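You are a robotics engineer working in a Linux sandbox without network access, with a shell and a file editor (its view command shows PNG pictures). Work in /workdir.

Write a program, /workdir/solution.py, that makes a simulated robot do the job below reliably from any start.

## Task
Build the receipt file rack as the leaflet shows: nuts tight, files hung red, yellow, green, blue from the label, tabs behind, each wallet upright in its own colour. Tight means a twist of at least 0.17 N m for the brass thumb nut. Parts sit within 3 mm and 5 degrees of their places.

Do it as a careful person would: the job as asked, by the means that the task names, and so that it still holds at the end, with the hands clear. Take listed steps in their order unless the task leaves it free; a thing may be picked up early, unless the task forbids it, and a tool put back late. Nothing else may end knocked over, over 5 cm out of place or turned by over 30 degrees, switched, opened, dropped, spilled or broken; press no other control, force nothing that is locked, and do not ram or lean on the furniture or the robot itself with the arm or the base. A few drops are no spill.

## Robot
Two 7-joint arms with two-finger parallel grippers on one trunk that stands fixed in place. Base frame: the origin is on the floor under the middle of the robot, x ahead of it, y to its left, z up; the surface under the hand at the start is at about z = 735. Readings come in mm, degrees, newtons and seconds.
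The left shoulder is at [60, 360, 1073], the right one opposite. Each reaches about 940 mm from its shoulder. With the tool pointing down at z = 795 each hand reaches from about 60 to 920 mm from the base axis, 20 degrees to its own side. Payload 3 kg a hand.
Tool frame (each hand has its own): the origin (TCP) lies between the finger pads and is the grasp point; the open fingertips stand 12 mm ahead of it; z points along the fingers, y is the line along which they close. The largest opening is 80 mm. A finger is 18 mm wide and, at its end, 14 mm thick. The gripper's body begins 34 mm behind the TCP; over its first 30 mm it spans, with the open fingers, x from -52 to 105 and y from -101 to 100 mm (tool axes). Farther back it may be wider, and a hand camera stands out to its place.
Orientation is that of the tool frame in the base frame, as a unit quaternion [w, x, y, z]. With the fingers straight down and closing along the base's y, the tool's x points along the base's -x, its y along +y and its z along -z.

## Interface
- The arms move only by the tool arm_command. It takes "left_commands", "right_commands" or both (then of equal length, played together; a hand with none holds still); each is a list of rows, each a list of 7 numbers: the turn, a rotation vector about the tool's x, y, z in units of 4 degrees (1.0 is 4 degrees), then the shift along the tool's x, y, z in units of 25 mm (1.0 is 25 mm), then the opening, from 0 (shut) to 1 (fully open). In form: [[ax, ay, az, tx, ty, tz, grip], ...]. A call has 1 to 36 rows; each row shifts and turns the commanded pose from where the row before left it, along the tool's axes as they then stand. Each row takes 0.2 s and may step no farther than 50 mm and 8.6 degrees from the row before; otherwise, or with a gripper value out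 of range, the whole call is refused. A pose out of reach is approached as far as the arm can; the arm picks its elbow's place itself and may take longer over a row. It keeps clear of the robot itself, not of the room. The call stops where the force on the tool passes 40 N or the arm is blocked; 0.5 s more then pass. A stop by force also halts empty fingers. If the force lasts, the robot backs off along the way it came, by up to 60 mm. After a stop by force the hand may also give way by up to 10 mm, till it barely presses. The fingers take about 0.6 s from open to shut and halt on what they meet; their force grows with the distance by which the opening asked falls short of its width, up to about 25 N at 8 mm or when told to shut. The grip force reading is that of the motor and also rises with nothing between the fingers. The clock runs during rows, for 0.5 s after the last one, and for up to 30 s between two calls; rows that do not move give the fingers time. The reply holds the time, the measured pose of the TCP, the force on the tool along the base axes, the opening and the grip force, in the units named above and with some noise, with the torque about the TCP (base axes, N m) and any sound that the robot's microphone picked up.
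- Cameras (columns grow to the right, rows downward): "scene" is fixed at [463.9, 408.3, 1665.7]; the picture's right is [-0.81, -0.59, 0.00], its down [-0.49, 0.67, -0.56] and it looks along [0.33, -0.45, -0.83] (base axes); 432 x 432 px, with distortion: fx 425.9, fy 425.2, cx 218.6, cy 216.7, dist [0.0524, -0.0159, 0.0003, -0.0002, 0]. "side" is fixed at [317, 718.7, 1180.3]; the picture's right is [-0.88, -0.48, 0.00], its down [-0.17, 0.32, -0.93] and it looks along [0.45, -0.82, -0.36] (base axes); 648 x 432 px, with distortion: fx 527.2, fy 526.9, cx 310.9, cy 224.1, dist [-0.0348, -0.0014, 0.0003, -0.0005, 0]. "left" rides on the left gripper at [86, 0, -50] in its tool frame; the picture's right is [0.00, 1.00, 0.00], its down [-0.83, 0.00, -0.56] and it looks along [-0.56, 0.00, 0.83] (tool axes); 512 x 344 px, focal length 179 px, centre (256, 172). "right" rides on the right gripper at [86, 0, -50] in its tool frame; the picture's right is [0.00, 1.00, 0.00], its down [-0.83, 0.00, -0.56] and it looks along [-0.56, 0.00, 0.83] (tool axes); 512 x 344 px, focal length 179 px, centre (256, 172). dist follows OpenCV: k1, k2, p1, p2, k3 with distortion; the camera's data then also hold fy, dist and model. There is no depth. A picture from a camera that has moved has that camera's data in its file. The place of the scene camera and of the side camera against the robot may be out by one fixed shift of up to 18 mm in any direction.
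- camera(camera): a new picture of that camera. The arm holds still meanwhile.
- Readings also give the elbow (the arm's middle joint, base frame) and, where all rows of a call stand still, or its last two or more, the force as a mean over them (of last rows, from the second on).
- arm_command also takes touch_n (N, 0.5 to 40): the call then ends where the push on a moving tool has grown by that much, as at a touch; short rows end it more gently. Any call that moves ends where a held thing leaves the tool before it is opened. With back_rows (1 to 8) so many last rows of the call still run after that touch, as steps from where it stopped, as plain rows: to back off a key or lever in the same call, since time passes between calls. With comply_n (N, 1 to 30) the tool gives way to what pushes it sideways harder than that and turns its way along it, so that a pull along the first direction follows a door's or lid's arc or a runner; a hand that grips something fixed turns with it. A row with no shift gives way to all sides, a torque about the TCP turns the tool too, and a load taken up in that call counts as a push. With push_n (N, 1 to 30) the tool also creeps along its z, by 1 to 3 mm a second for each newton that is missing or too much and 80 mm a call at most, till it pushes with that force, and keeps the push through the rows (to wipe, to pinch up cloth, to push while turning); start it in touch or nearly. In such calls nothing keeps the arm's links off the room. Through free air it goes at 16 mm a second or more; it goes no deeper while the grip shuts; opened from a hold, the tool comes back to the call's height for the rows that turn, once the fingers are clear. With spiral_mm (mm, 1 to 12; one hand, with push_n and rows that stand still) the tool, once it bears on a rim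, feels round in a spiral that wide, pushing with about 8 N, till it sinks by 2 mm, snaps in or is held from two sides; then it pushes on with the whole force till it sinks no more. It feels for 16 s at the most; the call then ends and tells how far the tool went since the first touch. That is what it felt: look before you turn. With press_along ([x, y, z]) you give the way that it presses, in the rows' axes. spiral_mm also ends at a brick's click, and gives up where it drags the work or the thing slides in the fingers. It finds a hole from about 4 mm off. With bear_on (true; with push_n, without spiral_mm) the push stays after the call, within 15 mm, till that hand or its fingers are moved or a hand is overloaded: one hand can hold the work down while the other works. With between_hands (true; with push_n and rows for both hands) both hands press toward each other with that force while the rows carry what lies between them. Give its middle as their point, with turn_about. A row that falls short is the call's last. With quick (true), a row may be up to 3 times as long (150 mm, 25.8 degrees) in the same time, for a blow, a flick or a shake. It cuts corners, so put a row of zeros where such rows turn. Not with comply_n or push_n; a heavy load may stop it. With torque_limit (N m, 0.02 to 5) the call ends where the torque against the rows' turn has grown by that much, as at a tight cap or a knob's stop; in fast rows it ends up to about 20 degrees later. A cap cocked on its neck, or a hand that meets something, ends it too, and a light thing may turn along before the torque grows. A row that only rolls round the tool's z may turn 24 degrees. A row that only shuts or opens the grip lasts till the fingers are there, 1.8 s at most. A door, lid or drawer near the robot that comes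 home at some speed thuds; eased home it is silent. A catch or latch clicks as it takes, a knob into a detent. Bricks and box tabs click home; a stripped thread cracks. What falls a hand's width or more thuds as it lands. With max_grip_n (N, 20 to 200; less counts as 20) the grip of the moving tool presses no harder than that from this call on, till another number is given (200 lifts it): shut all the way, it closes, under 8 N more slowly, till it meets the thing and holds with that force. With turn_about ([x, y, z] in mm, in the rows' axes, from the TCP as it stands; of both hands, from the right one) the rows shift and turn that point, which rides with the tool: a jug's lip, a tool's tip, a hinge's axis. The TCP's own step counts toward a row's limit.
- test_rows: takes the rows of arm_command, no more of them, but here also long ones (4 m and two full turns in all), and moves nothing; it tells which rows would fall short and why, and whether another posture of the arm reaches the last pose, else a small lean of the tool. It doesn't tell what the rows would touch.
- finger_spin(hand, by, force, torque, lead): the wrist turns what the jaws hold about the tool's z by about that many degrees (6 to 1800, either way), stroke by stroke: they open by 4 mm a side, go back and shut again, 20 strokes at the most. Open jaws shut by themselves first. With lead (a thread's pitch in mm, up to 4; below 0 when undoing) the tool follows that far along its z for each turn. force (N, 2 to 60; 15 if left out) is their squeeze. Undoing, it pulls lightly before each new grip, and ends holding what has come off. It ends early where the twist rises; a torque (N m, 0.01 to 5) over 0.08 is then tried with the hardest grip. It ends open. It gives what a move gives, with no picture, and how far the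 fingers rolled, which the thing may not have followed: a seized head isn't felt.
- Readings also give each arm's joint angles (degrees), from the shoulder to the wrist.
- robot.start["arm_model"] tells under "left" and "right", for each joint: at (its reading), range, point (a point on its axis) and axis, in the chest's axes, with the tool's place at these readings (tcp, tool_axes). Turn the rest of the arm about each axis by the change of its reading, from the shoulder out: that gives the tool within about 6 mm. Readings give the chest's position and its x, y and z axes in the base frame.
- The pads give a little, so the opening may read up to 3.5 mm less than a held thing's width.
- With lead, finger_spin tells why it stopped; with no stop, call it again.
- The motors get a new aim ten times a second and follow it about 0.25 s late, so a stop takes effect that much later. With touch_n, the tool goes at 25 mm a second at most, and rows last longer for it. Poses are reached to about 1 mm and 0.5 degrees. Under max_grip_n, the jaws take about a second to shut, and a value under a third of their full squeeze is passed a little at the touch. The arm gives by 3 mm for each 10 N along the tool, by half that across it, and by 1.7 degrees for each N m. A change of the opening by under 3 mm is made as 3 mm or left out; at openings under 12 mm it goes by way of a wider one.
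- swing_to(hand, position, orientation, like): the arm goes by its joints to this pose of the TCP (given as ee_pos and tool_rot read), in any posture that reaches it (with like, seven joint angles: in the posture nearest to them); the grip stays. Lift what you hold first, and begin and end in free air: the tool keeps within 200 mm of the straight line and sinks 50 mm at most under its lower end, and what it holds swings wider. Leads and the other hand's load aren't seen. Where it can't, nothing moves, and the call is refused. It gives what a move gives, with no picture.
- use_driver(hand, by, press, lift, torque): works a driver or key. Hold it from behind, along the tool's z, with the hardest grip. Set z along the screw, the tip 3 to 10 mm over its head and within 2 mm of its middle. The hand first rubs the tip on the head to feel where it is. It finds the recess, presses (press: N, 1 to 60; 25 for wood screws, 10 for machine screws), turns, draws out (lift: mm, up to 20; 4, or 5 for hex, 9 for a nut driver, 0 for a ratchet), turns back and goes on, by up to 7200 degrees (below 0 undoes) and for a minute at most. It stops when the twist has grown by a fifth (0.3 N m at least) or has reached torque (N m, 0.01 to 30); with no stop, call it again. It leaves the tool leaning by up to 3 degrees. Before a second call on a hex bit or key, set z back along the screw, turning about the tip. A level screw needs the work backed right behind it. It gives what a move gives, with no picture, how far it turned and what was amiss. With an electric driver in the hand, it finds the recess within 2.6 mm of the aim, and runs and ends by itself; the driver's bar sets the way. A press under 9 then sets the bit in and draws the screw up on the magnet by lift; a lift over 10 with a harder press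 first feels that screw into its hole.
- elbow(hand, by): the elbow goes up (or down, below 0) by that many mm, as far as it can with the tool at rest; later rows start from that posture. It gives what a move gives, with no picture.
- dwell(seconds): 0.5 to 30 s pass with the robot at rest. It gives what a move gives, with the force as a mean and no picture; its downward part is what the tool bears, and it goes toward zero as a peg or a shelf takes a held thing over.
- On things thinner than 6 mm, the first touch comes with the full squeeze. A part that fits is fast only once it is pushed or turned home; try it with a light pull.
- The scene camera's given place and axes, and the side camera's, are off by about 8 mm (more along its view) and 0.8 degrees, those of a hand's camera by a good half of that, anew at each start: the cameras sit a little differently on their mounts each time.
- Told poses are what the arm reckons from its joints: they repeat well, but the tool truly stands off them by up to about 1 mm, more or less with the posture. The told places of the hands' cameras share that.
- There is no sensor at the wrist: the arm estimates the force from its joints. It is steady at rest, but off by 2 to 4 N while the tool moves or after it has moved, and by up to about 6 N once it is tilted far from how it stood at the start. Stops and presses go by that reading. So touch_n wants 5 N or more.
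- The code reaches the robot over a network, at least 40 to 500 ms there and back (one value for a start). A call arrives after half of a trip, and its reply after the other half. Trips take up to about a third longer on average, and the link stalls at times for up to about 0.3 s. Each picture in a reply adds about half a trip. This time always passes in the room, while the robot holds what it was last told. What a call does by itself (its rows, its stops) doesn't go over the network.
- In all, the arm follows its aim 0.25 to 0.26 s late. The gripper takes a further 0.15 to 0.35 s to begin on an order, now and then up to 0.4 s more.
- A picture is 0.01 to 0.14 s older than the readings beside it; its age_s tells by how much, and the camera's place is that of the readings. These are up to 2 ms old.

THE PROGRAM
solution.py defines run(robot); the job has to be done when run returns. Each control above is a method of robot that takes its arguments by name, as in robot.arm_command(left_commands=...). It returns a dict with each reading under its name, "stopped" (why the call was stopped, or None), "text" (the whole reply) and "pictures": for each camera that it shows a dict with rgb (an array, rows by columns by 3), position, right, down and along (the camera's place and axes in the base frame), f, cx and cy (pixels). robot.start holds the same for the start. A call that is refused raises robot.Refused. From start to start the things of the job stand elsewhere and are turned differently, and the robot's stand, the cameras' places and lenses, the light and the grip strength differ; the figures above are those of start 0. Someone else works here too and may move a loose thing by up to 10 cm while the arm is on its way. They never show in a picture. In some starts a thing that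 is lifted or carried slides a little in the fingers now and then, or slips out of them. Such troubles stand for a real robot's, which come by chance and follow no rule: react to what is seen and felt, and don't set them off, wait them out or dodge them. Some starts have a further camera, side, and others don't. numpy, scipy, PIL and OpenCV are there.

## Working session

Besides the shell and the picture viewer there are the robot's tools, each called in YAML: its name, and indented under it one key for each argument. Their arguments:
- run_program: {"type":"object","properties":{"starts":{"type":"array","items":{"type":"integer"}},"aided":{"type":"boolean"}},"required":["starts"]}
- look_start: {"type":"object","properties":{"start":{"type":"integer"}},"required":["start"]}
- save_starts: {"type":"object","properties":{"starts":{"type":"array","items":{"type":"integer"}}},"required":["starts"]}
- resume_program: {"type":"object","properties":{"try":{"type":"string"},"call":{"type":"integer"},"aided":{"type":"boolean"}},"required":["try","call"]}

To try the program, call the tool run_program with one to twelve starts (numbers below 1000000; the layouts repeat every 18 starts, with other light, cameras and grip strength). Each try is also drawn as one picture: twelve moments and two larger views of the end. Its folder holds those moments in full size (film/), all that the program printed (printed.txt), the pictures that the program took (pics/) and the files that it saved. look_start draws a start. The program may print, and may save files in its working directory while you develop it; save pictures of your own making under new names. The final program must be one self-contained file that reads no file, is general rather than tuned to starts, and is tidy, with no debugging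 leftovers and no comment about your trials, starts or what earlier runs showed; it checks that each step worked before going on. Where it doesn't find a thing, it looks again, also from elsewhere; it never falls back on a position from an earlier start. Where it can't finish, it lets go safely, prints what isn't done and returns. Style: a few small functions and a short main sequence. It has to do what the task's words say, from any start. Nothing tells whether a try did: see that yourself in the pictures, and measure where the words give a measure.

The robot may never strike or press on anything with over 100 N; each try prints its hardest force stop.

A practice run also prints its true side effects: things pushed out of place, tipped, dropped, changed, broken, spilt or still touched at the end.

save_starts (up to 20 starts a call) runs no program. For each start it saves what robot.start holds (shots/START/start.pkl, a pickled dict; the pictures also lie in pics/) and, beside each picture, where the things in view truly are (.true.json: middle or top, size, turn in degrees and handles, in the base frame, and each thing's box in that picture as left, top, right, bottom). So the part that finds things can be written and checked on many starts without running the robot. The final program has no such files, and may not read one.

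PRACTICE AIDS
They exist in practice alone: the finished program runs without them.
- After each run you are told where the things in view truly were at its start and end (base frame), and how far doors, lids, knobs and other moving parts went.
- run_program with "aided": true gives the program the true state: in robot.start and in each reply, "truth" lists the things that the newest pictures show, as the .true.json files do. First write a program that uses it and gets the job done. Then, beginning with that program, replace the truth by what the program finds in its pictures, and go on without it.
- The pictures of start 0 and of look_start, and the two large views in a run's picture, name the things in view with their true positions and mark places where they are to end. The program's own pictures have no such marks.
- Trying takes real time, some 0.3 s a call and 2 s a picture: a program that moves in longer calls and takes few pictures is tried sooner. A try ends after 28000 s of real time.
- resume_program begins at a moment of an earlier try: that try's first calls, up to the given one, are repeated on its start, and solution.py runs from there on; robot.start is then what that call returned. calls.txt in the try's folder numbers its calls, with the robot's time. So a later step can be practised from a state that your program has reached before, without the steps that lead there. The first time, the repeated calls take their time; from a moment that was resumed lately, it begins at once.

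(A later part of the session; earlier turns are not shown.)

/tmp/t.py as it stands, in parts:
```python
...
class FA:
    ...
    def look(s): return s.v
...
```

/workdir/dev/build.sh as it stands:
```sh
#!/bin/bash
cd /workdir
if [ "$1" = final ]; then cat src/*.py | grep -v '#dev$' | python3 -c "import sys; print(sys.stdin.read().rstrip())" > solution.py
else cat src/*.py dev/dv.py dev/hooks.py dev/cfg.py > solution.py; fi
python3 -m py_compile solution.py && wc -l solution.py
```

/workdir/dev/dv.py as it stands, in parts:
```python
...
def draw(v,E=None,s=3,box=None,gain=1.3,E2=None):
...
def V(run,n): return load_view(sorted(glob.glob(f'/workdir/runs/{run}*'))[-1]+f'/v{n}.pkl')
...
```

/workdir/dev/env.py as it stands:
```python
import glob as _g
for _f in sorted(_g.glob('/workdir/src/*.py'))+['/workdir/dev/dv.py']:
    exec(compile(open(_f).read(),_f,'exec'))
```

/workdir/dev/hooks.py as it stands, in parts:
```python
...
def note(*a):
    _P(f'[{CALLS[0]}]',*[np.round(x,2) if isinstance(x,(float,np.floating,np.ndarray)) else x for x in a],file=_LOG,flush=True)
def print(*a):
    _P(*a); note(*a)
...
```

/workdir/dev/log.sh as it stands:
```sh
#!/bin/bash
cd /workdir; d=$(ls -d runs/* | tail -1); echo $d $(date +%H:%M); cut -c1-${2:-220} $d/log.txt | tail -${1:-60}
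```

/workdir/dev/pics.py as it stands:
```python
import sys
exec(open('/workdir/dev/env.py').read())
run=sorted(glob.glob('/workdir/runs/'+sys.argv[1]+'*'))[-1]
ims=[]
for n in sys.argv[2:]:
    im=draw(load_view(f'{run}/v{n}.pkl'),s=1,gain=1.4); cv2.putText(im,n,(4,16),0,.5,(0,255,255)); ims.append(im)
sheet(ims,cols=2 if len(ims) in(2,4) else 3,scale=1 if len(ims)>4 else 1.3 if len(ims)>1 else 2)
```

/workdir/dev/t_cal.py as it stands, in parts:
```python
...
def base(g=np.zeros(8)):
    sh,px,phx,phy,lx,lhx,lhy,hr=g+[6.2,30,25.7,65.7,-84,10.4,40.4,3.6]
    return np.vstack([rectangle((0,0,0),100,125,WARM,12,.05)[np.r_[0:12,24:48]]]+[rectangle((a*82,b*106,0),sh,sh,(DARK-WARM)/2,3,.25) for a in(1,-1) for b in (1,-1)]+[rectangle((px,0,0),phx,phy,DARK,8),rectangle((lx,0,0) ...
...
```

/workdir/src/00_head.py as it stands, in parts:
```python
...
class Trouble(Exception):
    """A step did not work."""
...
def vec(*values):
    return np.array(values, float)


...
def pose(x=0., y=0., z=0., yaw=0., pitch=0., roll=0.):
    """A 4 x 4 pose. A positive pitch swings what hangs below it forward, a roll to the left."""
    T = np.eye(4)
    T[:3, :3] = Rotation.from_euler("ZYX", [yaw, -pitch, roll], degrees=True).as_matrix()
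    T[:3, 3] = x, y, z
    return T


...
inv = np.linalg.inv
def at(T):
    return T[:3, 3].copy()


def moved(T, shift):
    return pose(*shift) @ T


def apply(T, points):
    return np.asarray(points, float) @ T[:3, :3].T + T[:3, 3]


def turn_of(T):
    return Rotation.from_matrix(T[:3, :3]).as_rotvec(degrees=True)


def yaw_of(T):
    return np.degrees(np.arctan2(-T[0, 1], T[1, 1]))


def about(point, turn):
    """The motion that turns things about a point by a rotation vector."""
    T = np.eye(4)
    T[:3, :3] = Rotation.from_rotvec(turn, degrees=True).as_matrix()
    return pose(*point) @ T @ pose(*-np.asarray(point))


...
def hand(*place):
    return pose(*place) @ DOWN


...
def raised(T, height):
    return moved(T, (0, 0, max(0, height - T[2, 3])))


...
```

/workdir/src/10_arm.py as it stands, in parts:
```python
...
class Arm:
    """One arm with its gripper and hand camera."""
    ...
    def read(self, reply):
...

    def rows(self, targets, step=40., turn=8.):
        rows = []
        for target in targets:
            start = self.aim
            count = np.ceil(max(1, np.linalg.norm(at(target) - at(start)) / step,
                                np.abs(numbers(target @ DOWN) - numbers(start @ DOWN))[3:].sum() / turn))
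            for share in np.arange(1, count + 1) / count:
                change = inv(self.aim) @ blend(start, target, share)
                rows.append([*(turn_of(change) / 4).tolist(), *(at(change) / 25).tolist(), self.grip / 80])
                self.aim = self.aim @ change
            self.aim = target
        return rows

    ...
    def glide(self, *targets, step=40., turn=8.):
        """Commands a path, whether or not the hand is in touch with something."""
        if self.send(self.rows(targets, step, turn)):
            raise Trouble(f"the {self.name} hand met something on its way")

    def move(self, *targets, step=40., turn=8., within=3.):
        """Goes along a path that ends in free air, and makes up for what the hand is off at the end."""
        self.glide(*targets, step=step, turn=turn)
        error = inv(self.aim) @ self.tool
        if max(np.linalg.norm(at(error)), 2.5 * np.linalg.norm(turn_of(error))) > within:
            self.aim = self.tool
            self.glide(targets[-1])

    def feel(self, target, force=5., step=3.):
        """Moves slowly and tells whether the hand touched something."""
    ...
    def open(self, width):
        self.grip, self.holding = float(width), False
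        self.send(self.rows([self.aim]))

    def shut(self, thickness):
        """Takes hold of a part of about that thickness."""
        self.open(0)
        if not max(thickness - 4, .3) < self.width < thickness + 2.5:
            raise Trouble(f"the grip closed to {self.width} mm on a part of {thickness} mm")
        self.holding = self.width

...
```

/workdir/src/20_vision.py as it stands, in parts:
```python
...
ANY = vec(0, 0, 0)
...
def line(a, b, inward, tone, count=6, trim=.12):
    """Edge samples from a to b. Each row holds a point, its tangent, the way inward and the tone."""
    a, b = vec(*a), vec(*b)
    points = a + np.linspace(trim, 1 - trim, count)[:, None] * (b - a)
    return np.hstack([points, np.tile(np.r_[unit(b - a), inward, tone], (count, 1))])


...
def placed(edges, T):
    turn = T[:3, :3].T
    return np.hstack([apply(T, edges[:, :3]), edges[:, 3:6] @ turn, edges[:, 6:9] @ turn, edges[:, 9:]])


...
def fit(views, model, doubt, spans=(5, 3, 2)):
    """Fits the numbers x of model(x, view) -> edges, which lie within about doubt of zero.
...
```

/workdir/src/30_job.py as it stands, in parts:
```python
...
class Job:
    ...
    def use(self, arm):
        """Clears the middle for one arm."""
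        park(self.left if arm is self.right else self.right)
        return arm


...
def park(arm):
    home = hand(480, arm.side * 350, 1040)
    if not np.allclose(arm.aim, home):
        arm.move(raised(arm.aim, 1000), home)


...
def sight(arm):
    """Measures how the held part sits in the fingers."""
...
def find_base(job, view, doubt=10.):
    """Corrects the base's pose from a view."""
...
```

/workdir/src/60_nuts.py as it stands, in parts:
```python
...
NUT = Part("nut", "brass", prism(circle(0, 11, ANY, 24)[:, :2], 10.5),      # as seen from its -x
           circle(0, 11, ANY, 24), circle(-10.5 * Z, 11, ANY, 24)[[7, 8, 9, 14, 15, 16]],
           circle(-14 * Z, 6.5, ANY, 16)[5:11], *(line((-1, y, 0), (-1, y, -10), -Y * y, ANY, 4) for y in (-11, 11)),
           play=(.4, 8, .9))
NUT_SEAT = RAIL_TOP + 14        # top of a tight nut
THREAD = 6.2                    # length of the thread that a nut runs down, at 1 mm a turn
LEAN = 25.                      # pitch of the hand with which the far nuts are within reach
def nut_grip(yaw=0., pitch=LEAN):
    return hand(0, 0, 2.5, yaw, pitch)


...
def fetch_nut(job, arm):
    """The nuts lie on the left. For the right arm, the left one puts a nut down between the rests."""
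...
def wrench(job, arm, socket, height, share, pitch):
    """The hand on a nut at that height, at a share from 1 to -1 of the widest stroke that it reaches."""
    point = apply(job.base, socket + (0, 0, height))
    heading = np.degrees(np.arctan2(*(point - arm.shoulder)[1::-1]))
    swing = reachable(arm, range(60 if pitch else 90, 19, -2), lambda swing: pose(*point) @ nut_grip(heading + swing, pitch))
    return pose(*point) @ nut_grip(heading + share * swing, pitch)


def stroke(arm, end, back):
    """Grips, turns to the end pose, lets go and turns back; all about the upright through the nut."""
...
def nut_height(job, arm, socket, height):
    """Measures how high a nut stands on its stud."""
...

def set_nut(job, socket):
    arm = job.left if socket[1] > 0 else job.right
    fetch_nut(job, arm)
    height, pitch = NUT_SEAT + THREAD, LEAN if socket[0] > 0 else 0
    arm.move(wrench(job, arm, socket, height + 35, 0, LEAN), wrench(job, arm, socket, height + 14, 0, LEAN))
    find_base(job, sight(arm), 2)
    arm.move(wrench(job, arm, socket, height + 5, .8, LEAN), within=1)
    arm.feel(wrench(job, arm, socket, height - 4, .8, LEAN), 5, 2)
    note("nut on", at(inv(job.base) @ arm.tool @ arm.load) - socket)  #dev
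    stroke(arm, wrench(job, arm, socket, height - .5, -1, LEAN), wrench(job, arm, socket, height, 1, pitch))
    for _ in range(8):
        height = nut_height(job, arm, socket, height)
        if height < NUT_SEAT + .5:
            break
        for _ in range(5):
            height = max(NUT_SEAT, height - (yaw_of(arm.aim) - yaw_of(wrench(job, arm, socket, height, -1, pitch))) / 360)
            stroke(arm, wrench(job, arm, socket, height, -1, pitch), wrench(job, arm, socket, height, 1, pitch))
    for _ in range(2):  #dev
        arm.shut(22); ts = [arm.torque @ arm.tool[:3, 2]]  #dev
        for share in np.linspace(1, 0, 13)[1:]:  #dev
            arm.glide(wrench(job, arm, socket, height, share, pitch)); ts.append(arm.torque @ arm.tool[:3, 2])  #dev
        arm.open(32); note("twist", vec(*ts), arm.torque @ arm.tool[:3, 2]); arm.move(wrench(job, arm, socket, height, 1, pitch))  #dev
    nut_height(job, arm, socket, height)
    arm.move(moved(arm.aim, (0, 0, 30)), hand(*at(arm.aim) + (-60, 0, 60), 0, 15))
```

```bash
cd /workdir
python3 - <<'E'
p='/workdir/src/10_arm.py'
s=open(p).read()
s=s.replace('''    def rows(self, targets, step=40., turn=8.):
        rows = []
''','''    def rows(self, targets, step=40., turn=8.):
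        """Rows that lead through the targets, in the whole tenths in which the arm takes them."""
        rows = []
''').replace('''                rows.append([*(turn_of(change) / 4).tolist(), *(at(change) / 25).tolist(), self.grip / 80])
                self.aim = self.aim @ change
            self.aim = target
''','''                spin, shift = turn_of(change).round(1), at(change).round(1)
                rows.append([*(spin / 4).tolist(), *(shift / 25).tolist(), self.grip / 80])
                self.aim = self.aim @ pose(*shift) @ about((0, 0, 0), spin)
''').replace("count = np.ceil(max(1,","count = np.ceil(max(1,")
open(p,'w').write(s)
p='/workdir/src/30_job.py'
s=open(p).read()
s=s.replace("if not np.allclose(arm.aim, home):","if np.linalg.norm(at(arm.aim) - at(home)) > 5:")
open(p,'w').write(s)
p='/workdir/src/60_nuts.py'
s=open(p).read()
s=s[:s.index('def set_nut')]+'''def twist(arm):
    """Turns the nut on in small steps, and measures the most that it holds against the fingers."""
    arm.shut(NUT.thickness)
    arm.holding, readings = False, []
    for _ in range(8):
        arm.glide(about(at(arm.aim), -5 * Z) @ arm.aim)
        readings.append(arm.torque @ arm.tool[:3, 2])
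    arm.open(32)
    note("twist", vec(*readings), arm.torque @ arm.tool[:3, 2])  #dev
    return (arm.torque @ arm.tool[:3, 2] - min(readings)) / -arm.tool[2, 2]


def start_nut(job, arm, socket):
    """Sets the held nut on its stud and gives it a first turn."""
    def hold(height, share):
        return moved(wrench(job, arm, socket, NUT_SEAT + THREAD + height, share, LEAN), (0, 0, slid))

    slid = 0
    arm.move(hold(35, 0), hold(14, 0))
    find_base(job, sight(arm), 2)
    slid = at(inv(arm.load) @ inv(nut_grip()))[2]
    arm.move(hold(5, .8), within=1)
    arm.feel(hold(-4, .8), 5, 2)
    note("nut on", at(inv(job.base) @ arm.tool @ arm.load) - socket, slid)  #dev
    stroke(arm, hold(-.5, -1), hold(0, 0))


def tighten(job, arm, socket):
    """Runs a nut down its stud, till it sits on the rail and holds the twist."""
    height, pitch = NUT_SEAT + THREAD, LEAN if socket[0] > 0 else 0

    def hold(share):
        return wrench(job, arm, socket, height, share, pitch)

    for _ in range(12):
        arm.move(hold(1), within=1.5)
        height = max(NUT_SEAT, nut_height(job, arm, socket, height))
        if height < NUT_SEAT + .7:
            for _ in range(2):
                stroke(arm, hold(-1), hold(1))
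            if twist(arm) > .21:
                return arm.move(moved(arm.aim, (0, 0, 30)), hand(*at(arm.aim) + (-60, 0, 60), 0, 15))
        for _ in range(7):
            if height > NUT_SEAT + .2:
                height -= (yaw_of(hold(1)) - yaw_of(hold(-1))) / 360
                stroke(arm, hold(-1), hold(1))
    raise Trouble("a nut does not become tight")


def set_nut(job, socket):
    arm = job.left if socket[1] > 0 else job.right
    fetch_nut(job, arm)
    start_nut(job, arm, socket)
    tighten(job, arm, socket)


'''
open(p,'w').write(s)
E
cat > dev/cfg.py <<'E'
RESUME='026_start3/ck_10'; FIRST='nut 2'; VERBOSE=False
E
dev/build.sh dev
```

```text
1068 solution.py
```

resume_program:
  try: "026_start3"
  call: 327
  aided: true

```text
start 3: the program ran to its end; ended at 1140 s after 200 calls; force stops 0; side effects: none; picture: runs/028_start3/film.png
truly, at the start (base frame, mm): granite weight middle [672.0, -371.0, 759.0], turned -108.0 degrees; square post middle [720.0, -168.0, 826.0], turned -90.0 degrees; square post middle [775.0, -168.0, 826.0], turned -90.0 degrees; square post middle [830.0, -168.0, 826.0], turned -90.0 degrees; square post middle [885.0, -168.0, 826.0], turned -90.0 degrees; file rail middle [610.0, 14.0, 755.0], turned -90.0 degrees; file rail middle [657.0, 14.0, 755.0], turned -90.0 degrees; red receipt file middle [795.0, 287.0, 817.0], turned 0.0 degrees; red paper wallet middle [810.0, -283.0, 812.0], turned 0.0 degrees; yellow receipt file middle [795.0, 419.0, 817.0], turned 0.0 degrees; yellow paper wallet middle [810.0, -387.0, 812.0], turned 0.0 degrees; green receipt file middle [795.0, 221.0, 817.0], turned 0.0 degrees; green paper wallet middle [810.0, -231.0, 812.0], turned 0.0 degrees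; blue receipt file middle [795.0, 353.0, 817.0], turned 0.0 degrees; blue paper wallet middle [810.0, -335.0, 812.0], turned 0.0 degrees; brass thumb nut middle [630.0, 379.0, 751.0], turned -90.0 degrees
truly, at the end (base frame, mm): granite weight middle [802.0, 13.0, 765.0], turned -90.0 degrees; square post middle [855.0, 119.0, 832.0], turned -93.0 degrees; square post middle [690.0, 119.0, 832.0], turned -93.0 degrees; square post middle [690.0, -93.0, 832.0], turned -93.0 degrees; square post middle [854.0, -93.0, 832.0], turned -92.0 degrees; file rail middle [772.0, -93.0, 905.0], turned -179.0 degrees; file rail middle [772.0, 119.0, 905.0], turned 0.0 degrees; red receipt file middle [795.0, 287.0, 817.0], turned 0.0 degrees; red paper wallet middle [810.0, -283.0, 812.0], turned 0.0 degrees; yellow receipt file middle [795.0, 419.0, 817.0], turned 0.0 degrees; yellow paper wallet middle [810.0, -387.0, 812.0], turned 0.0 degrees; green receipt file middle [795.0, 221.0, 817.0], turned 0.0 degrees; green paper wallet middle [810.0, -231.0, 812.0], turned 0.0 degrees; blue receipt file middle [795.0, 353.0, 817.0], turned 0.0 degrees; blue paper wallet middle [810.0, -335.0, 812.0], turned 0.0 degrees; brass thumb nut middle [854.0, -93.0, 915.0], turned -56.0 degrees
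```

```bash
cd /workdir; dev/log.sh 300 150; sort -k1,1 runs/028*/elbow.txt | awk '$2=="r"' | sed 's/.*elbow \[//; s/\].*//' | awk '{print $2}' | sort -n | head -3
```

```text
runs/028_start3 22:31
[331] locate nut 331 [625.83 273.3  758.    -0.2 ] 0.98 0.82
[334] locate nut 334 [625.66 273.81 758.    -0.26] 0.92 0.84
[337]   l 4 touch_n=6 at [626.   274.3  760.07] err [ 0.3   0.49 -0.43] [-0.2  0.   0. ] f [ 2.1  0.  -0.1] t [-0.08  0.18 -0.07] w 36.2 
[342] sight nut 342 [-0.25 -0.35  0.7  -0.   -0.01  0.03] 0.76 0.82
[342] base 342 [773.42  13.15 765.91   0.28] 0.96
[344]   l 5 touch_n=5 at [690.5  118.5  930.77] err [-0.37 -0.27  4.86] [-0.1 -0.3 -0.2] f [1.2 0.3 0.1] t [-0.25  0.13 -0.05] w 21.4 row 5 (left hand
[344] nut on [ -0.46  -0.67 163.06] -0.7
[348] nut 348 [ -0.31   0.12 164.42] 0.97 0.45
[358] nut 358 [  0.06  -0.03 158.85] 0.97 0.61
[367] nut 367 [ -0.04   0.02 155.91] 0.97 0.45
[379] twist [-0.12 -0.1   0.01 -0.04 -0.13 -0.27 -0.22 -0.1 ] 0.06
[381] == checkpoint 11 call 381 t 742.0
[385] locate nut 385 [630.32 378.45 758.     0.66] 0.96 0.82
[388] locate nut 388 [630.94 378.84 758.     0.69] 0.99 0.93
[390]   l 5 touch_n=6 at [631.3  379.   759.77] err [ 0.33  0.19 -0.72] [-0.  -0.1  0. ] f [1.  0.2 0.1] t [-0.16  0.18 -0.05] w 36.5 
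[393]   l 5 touch_n=5.0 at [630.3   13.8  759.77] err [-0.38  0.61  2.27] [ 0.  -0.1 -0. ] f [ 2.3 -0.3  0.2] t [-0.12  0.17 -0.09] w 21.4 row 5 (left
[400] locate nut 400 [630.17  13.77 758.     0.1 ] 1.0 0.82
[403] locate nut 403 [629.54  12.96 758.     0.11] 0.98 0.89
[406]   r 4 touch_n=6 at [629.55  12.54 760.29] err [ 0.03 -0.4  -0.23] [-0.   0.   0.1] f [-0.5  0.4  0.7] t [-0.16  0.06 -0.08] w 36.0 
[411] sight nut 411 [-0.25 -0.37  0.43 -0.   -0.94  0.34] 0.8 0.69
[411] base 411 [772.14  12.53 765.91  -0.32] 0.76
[413]   r 5 touch_n=5 at [853.55 -94.46 930.29] err [ 0.02 -0.57  4.03] [ 0.  -0.2  0. ] f [-0.2  0.   0.9] t [ 0.04 -0.01 -0.14] w 21.4 row 5 (right 
[413] nut on [  0.26  -0.91 162.3 ] -0.42
[417] nut 417 [  1.09  -0.22 161.84] 0.89 0.8
[427] nut 427 [  1.08  -0.22 159.71] 0.87 0.77
[437] nut 437 [  0.74  -0.15 156.95] 0.87 0.68
[443] nut 443 [  0.82  -0.17 156.08] 0.88 0.82
[455] twist [-0.13 -0.2  -0.17 -0.07 -0.01 -0.09 -0.32 -0.31] 0.09
[457] == checkpoint 12 call 457 t 975.8
[462] locate nut 462 [630.68 204.39 758.    -0.48] 1.0 0.7
[465] locate nut 465 [630.43 205.05 758.    -0.49] 0.97 0.95
[467]   l 5 touch_n=6 at [630.8  205.9  759.57] err [ 0.36  0.87 -0.88] [ 0.  -0.3 -0.2] f [ 2.4 -0.7 -0.3] t [-0.12  0.21  0.03] w 36.5 
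[470]   l 5 touch_n=5.0 at [630.7   13.7  759.57] err [0.04 0.49 2.08] [ 0.1 -0.3 -0.3] f [ 1.8  0.8 -0.3] t [-0.15  0.19 -0.09] w 21.4 row 5 (left ha
[476] locate nut 476 [631.02  13.08 758.     0.11] 0.99 0.8
[479] locate nut 479 [630.53  12.68 758.     0.12] 0.97 0.84
[482]   r 5 touch_n=6 at [630.25  12.54 759.69] err [-0.22 -0.19 -0.82] [ 0.2 -0.1 -0.2] f [-0.1  1.8  1.7] t [-0.17  0.18 -0.18] w 36.0 
[487] sight nut 487 [-0.25 -0.05  0.55 -0.   -0.69  0.19] 0.78 0.79
[487] base 487 [772.86  12.59 765.91  -0.4 ] 1.0
[490]   r 5 touch_n=5 at [690.85 -92.86 931.09] err [ 0.76 -0.07  4.99] [-0.4  0.  -0.1] f [-1.   2.6  0.9] t [-0.29 -0.11 -0.2 ] w 21.4 row 5 (right 
[490] nut on [  0.7   -0.29 163.22] -0.54
[494] nut 494 [ -0.15  -0.06 161.49] 0.9 0.73
[504] nut 504 [  0.33   0.14 158.11] 0.92 0.68
[512] nut 512 [  0.44   0.19 155.98] 0.93 0.59
[524] twist [-0.1  -0.17 -0.11 -0.24 -0.27 -0.29 -0.19 -0.07] 0.1
[526] == checkpoint 13 call 526 t 1138.5
[527] == checkpoint end call 527 t 1139.4
-416.
-399.
-346.
```

```bash
cd /workdir
python3 - <<'E'
p='/workdir/src/60_nuts.py'
s=open(p).read()
s=s.replace('''        arm.move(hold(1), within=1.5)
        height = max(NUT_SEAT, nut_height(job, arm, socket, height))
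''','''        arm.move(wrench(job, arm, socket, height, 0, LEAN))
        height = max(NUT_SEAT, nut_height(job, arm, socket, height))
        arm.move(hold(1), within=1.5)
''').replace("twist(arm) > .21","twist(arm) > .24")
open(p,'w').write(s)
E
cat > dev/cfg.py <<'E'
RESUME='028_start3/ck_13'; FIRST='-'
def experiment(job):
    A=job.use(job.left); A.grip=50.
    K=job.kit
    for p in (K@hand(-100,273,230,0,10), K@hand(-60,339,160,0,15),K@hand(-5,339,150,0,12),K@hand(-140,339,130,0,35),K@hand(-5,370,190,-60,20),K@hand(-5,240,200,60,20),K@hand(-60,470,160,-70,35)):
        A.move(raised(A.aim,960),raised(p,960),p); A.look()
    A.move(raised(A.aim,1000),job.base@hand(-40,0,230,0,15)); A.look()
E
dev/build.sh dev
```

```text
1075 solution.py
```

resume_program:
  try: "028_start3"
  call: 526
  aided: true

```text
start 3: the program ran to its end; ended at 1178 s after 26 calls; force stops 0; side effects: none; picture: runs/029_start3/film.png
truly, at the start (base frame, mm): granite weight middle [672.0, -371.0, 759.0], turned -108.0 degrees; square post middle [720.0, -168.0, 826.0], turned -90.0 degrees; square post middle [775.0, -168.0, 826.0], turned -90.0 degrees; square post middle [830.0, -168.0, 826.0], turned -90.0 degrees; square post middle [885.0, -168.0, 826.0], turned -90.0 degrees; file rail middle [610.0, 14.0, 755.0], turned -90.0 degrees; file rail middle [657.0, 14.0, 755.0], turned -90.0 degrees; red receipt file middle [795.0, 287.0, 817.0], turned 0.0 degrees; red paper wallet middle [810.0, -283.0, 812.0], turned 0.0 degrees; yellow receipt file middle [795.0, 419.0, 817.0], turned 0.0 degrees; yellow paper wallet middle [810.0, -387.0, 812.0], turned 0.0 degrees; green receipt file middle [795.0, 221.0, 817.0], turned 0.0 degrees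; green paper wallet middle [810.0, -231.0, 812.0], turned 0.0 degrees; blue receipt file middle [795.0, 353.0, 817.0], turned 0.0 degrees; blue paper wallet middle [810.0, -335.0, 812.0], turned 0.0 degrees; brass thumb nut middle [630.0, 379.0, 751.0], turned -90.0 degrees
truly, at the end (base frame, mm): granite weight middle [802.0, 13.0, 765.0], turned -90.0 degrees; square post middle [855.0, 119.0, 832.0], turned -93.0 degrees; square post middle [690.0, 119.0, 832.0], turned -93.0 degrees; square post middle [690.0, -93.0, 832.0], turned -93.0 degrees; square post middle [854.0, -93.0, 832.0], turned -92.0 degrees; file rail middle [772.0, -93.0, 905.0], turned -179.0 degrees; file rail middle [772.0, 119.0, 905.0], turned 0.0 degrees; red receipt file middle [795.0, 287.0, 817.0], turned 0.0 degrees; red paper wallet middle [810.0, -283.0, 812.0], turned 0.0 degrees; yellow receipt file middle [795.0, 419.0, 817.0], turned 0.0 degrees; yellow paper wallet middle [810.0, -387.0, 812.0], turned 0.0 degrees; green receipt file middle [795.0, 221.0, 817.0], turned 0.0 degrees; green paper wallet middle [810.0, -231.0, 812.0], turned 0.0 degrees; blue receipt file middle [795.0, 353.0, 817.0], turned 0.0 degrees; blue paper wallet middle [810.0, -335.0, 812.0], turned 0.0 degrees; brass thumb nut middle [854.0, -93.0, 915.0], turned -56.0 degrees
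```

```bash
cd /workdir; dev/log.sh 20 150; ls runs/029*/v*; python3 dev/pics.py 029 $(ls runs/029*/v*.pkl | sed 's/.*\/v//; s/.pkl//' | head -4); cp v/a.png v/b.png; python3 dev/pics.py 029 $(ls runs/029*/v*.pkl | sed 's/.*\/v//; s/.pkl//' | tail -4)
```

```text
runs/029_start3 22:43
[552] == checkpoint end call 552 t 1177.6
runs/029_start3/v530.pkl
runs/029_start3/v533.pkl
runs/029_start3/v536.pkl
runs/029_start3/v539.pkl
runs/029_start3/v542.pkl
runs/029_start3/v545.pkl
runs/029_start3/v548.pkl
runs/029_start3/v551.pkl
```

View /workdir/v/b.png

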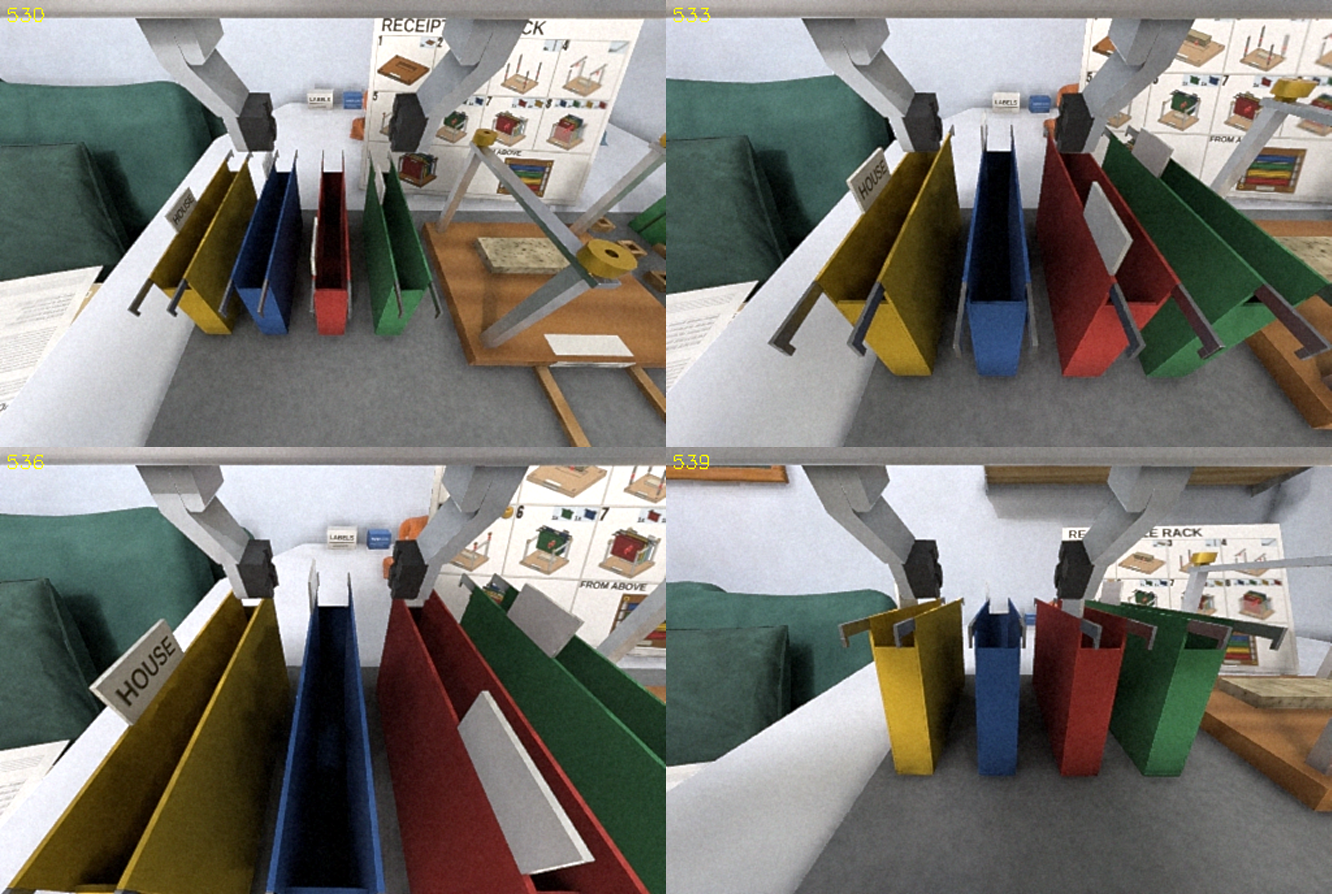

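View /workdir/v/a.png

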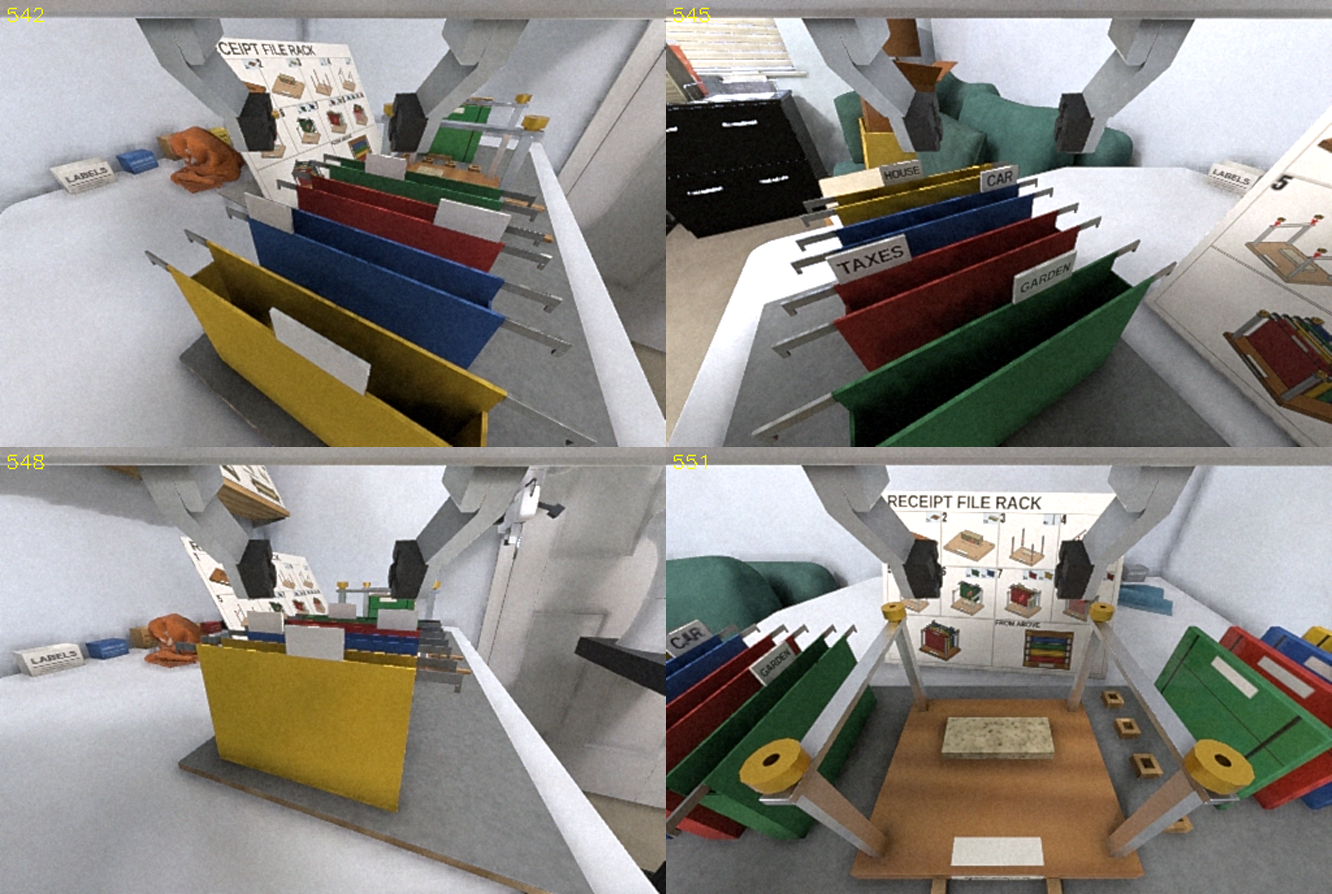

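```bash
cd /workdir; cat > /tmp/t.py <<'E'
exec(open('/workdir/dev/env.py').read())
vs={n:V('029',n) for n in (530,533,536,539,542,545,548,551)}
F={'green':221,'red':287,'blue':353,'yellow':419}
TAB={'red':-66,'yellow':-22,'green':22,'blue':66}
def model(c,L=91,W=15,top=870,hk=118.5,sh=6,tip=12,tw=3,ew=10,tabw=22,tabh=21):
    P=[]
    for y in (-W,W):
        P+=[line((-L,y,top),(L,y,top),Z,ANY,20,0),line((-L,y,744),(L,y,744),Z,ANY,10,0)]
        for s in (-1,1):
            P+=[line((s*L,y,744),(s*L,y,top),Z,ANY,14,0),line((s*L,y,top),(s*hk,y,top),Z,ANY,5,0),line((s*L,y,top-sh),(s*(hk-tw),y,top-sh),Z,ANY,5,0),line((s*hk,y,top),(s*hk,y,top-tip),Z,ANY,4,0),line((s*(hk-tw),y,top-sh),(s*(hk-tw),y,top-tip),Z,ANY,2,0)]
    for s in (-1,1): P+=[line((s*L,-W,top-ew),(s*L,W,top-ew),Z,ANY,6,0)]
    t=TAB[c]
    P+=[line((t-tabw,W,top+tabh),(t+tabw,W,top+tabh),Z,ANY,6,0)]+[line((t+s*tabw,W,top),(t+s*tabw,W,top+tabh),Z,ANY,4,0) for s in(-1,1)]
    return placed(np.vstack(P),pose(795,F[c]-.8,0))
ims=[]
for n,cs,bx in ((533,['yellow','red'],(200,150,512,344)),(545,['green','red'],(0,60,512,300)),(542,['yellow','blue'],(0,0,512,260))):
    v=vs[n]; im=draw(v,np.vstack([model(c) for c in cs]),4,None,1.5)
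    cv2.imwrite(f'/workdir/v/f{n}.png',im[400:1376,100:1800] if n!=545 else im[380:1376,200:1700])
E
python3 /tmp/t.py
```

```text
(no output)
```

View /workdir/v/f533.png

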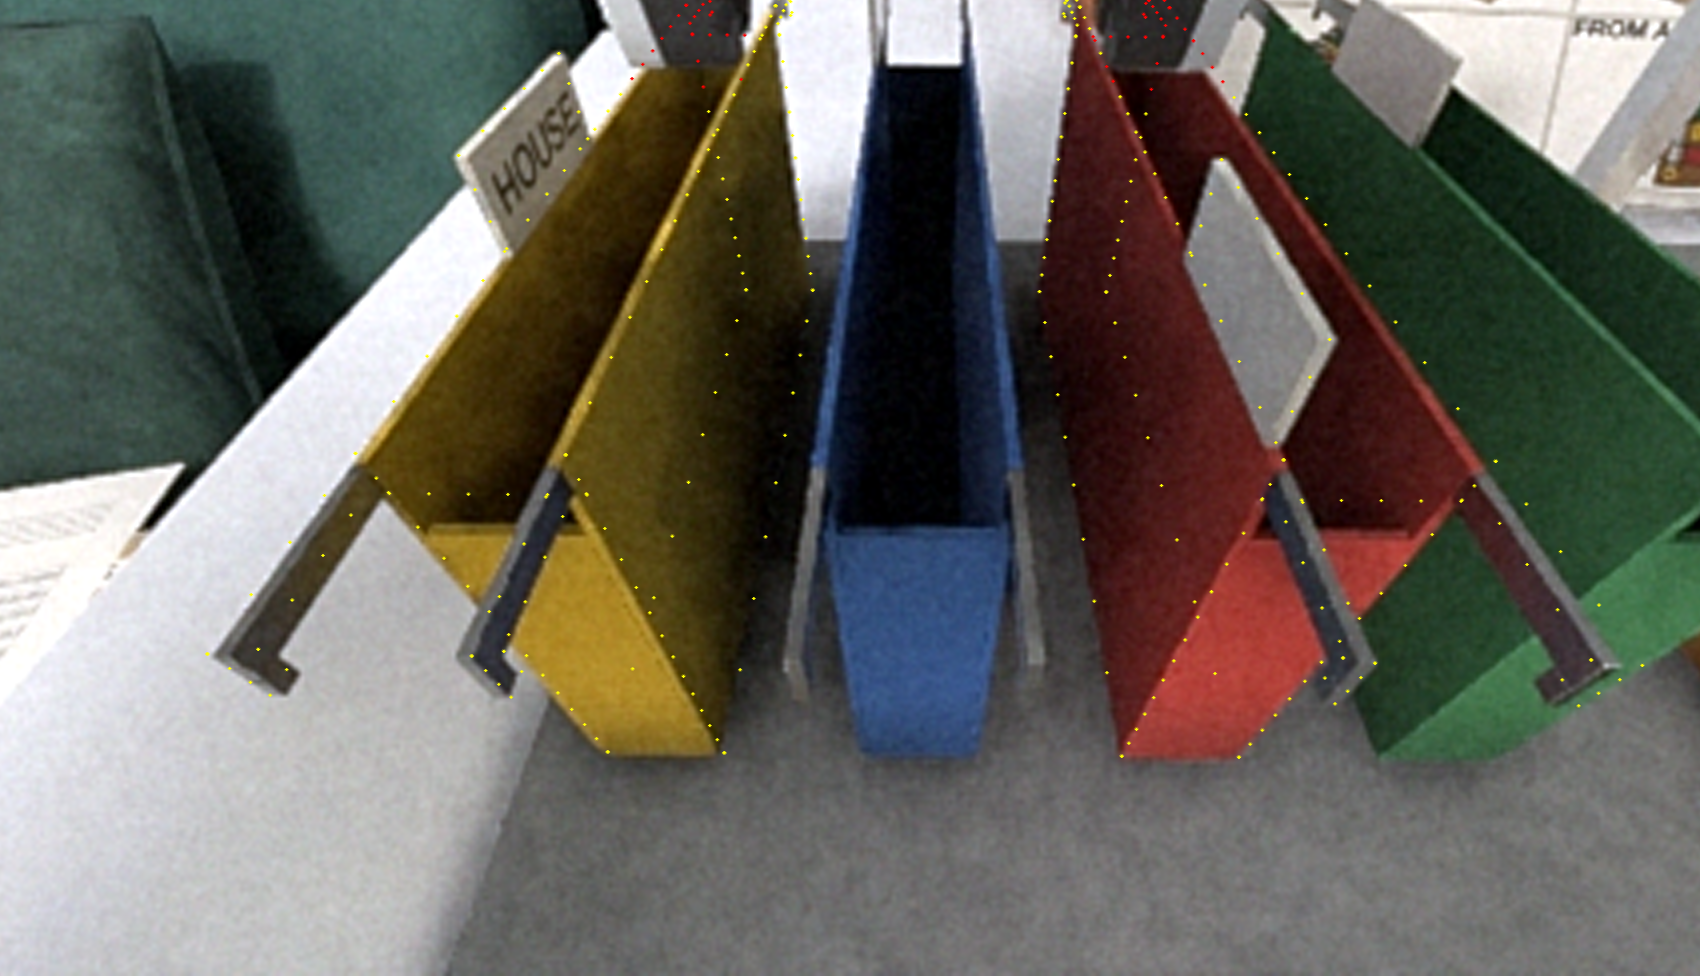

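View /workdir/v/f545.png

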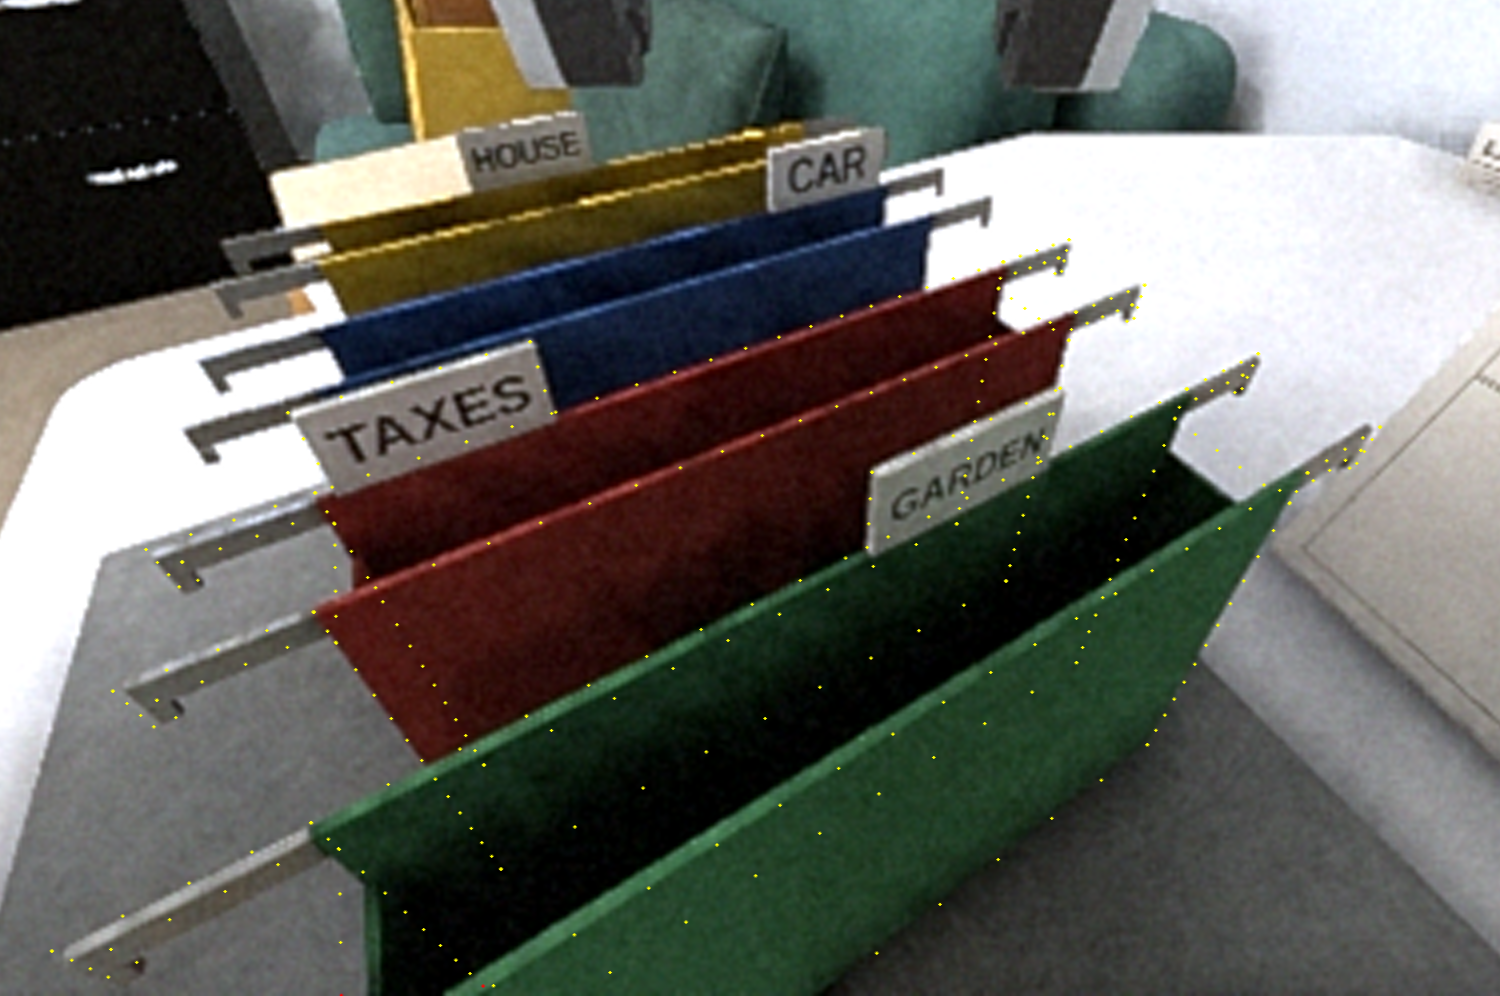

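```bash
cd /workdir; cat > /tmp/t.py <<'E'
exec(open('/workdir/dev/env.py').read())
vs={n:V('029',n) for n in (530,533,536,539,542,545,548,551)}
F={'green':221,'red':287,'blue':353,'yellow':419}
TAB={'red':-1.5,'yellow':-.5,'green':.5,'blue':1.5}
names='L W top hk sh tip tw ew tabw tabh tabp wall'.split(); p0=vec(90.5,15,869,118,6,13,3,22,22,22,44,2)
def model(c,p,v,off):
    L,W,top,hk,sh,tip,tw,ew,tabw,tabh,tabp,wall=p
    T=pose(795+off[0],F[c]+off[1],off[2]); e=apply(inv(T),v.eye); P=[]
    for y in (-W,W):
        yi=y-np.sign(y)*wall
        far,near=(max(y,yi),min(y,yi)) if e[1]<(y+yi)/2 else (min(y,yi),max(y,yi))
        P+=[line((-L,far,top),(L,far,top),Z,ANY,14,0.05)]
        if (e[1]-y)*y>0: P+=[line((-L,y,744),(L,y,744),Z,ANY,10)]+[line((L,y,744),(L,y,top-10),Z,ANY,10)]
        if e[0]<-L and (e[1]-y)*y<0: P+=[line((-L,y,744),(-L,y,top-25),Z,ANY,10)]
        for s in (-1,1):
            if abs(e[1]-y)>25: P+=[line((s*L,far,top),(s*hk,far,top),Z,ANY,4),line((s*L,near,top-sh),(s*(hk-tw),near,top-sh),Z,ANY,4,.2),line((s*hk,far if s*(e[0]-s*hk)>0 else near,top),(s*hk,far if s*(e[0]-s*hk)>0 else near,top-tip),Z,ANY,3,.2),line((s*(hk-tw),near,top-tip),(s*hk,near,top-tip),Z,ANY,1,.5),line((s*(hk-tw),near if s*(e[0]-s*hk)>0 else far,top-sh),(s*(hk-tw),near if s*(e[0]-s*hk)>0 else far,top-tip),Z,ANY,1,.6)]
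    P+=[line((-L+wall,-W,top-ew),(-L+wall,W,top-ew),Z,ANY,4,.3),line((-L,-W,744),(-L,W,744),Z,ANY,4,.2)]
    t=TAB[c]*tabp; y=W if e[1]<W else W-wall
    P+=[line((t-tabw,y,top+tabh),(t+tabw,y,top+tabh),Z,ANY,6)]+[line((t+s*tabw,W-1,top),(t+s*tabw,W-1,top+tabh),Z,ANY,4,.2) for s in(-1,1)]
    return placed(np.vstack(P),T)
L=list(vs.values())
def m(x,v):
    off=x[12:15]+x[15:].reshape(-1,3)[L.index(v)]
    return np.vstack([model(c,p0+x[:12],v,off) for c in F])
# freeze topology by using small offsets
try:
    x,sh=fit(L,m,(1,.5,1,1,1,2,1,3,1,1,1,.5,1,1,.01)+(.4,)*24,(2.5,2,1.5,1.5))
    print(dict(zip(names,(p0+x[:12]).round(2))),x[12:15],sh); print(x[15:].reshape(-1,3))
    v=vs[545]; im=draw(v,m(x,v),5,None,1.5); cv2.imwrite('/workdir/v/a.png',im[750:1720,250:1300])
except Exception as e: raise
E
python3 /tmp/t.py; grep -o '{"name": "\(red\|blue\) \(receipt file\|paper wallet\)"[^}]*}' shots/3/pics/*scene*.true.json | head -4
```

```text
{'L': np.float64(91.71), 'W': np.float64(14.85), 'top': np.float64(868.57), 'hk': np.float64(118.26), 'sh': np.float64(6.74), 'tip': np.float64(11.74), 'tw': np.float64(2.71), 'ew': np.float64(18.84), 'tabw': np.float64(22.86), 'tabh': np.float64(22.45), 'tabp': np.float64(43.52), 'wall': np.float64(1.87)} [0.38 0.01 0.  ] 0.5746151429469054
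[[ 0.02 -0.03  0.3 ]
 [-0.21  0.13 -0.01]
 [-0.19  0.11 -0.13]
 [ 0.32 -0.03 -0.33]
 [ 0.21 -0.11  0.09]
 [-0.11 -0.13  0.17]
 [ 0.28 -0.21 -0.05]
 [-0.25  0.27  0.59]]
{"name": "red receipt file", "centre": [795.0, 287.0, 817.0], "size": [237.0, 30.0, 147.0], "yaw": 0.0, "tilt": 0, "foot_top_z": [744.0, 891.0], "box": [100, 207, 148, 293]}
{"name": "red paper wallet", "centre": [810.0, -283.0, 812.0], "size": [164.0, 11.0, 136.0], "yaw": 0.0, "tilt": 0, "foot_top_z": [744.0, 880.0], "box": [287, 134, 326, 201]}
{"name": "blue receipt file", "centre": [795.0, 353.0, 817.0], "size": [237.0, 30.0, 147.0], "yaw": 0.0, "tilt": 0, "foot_top_z": [744.0, 891.0], "box": [76, 218, 125, 305]}
{"name": "blue paper wallet", "centre": [810.0, -335.0, 812.0], "size": [164.0, 11.0, 136.0], "yaw": 0.0, "tilt": 0, "foot_top_z": [744.0, 880.0], "box": [302, 128, 342, 194]}
```

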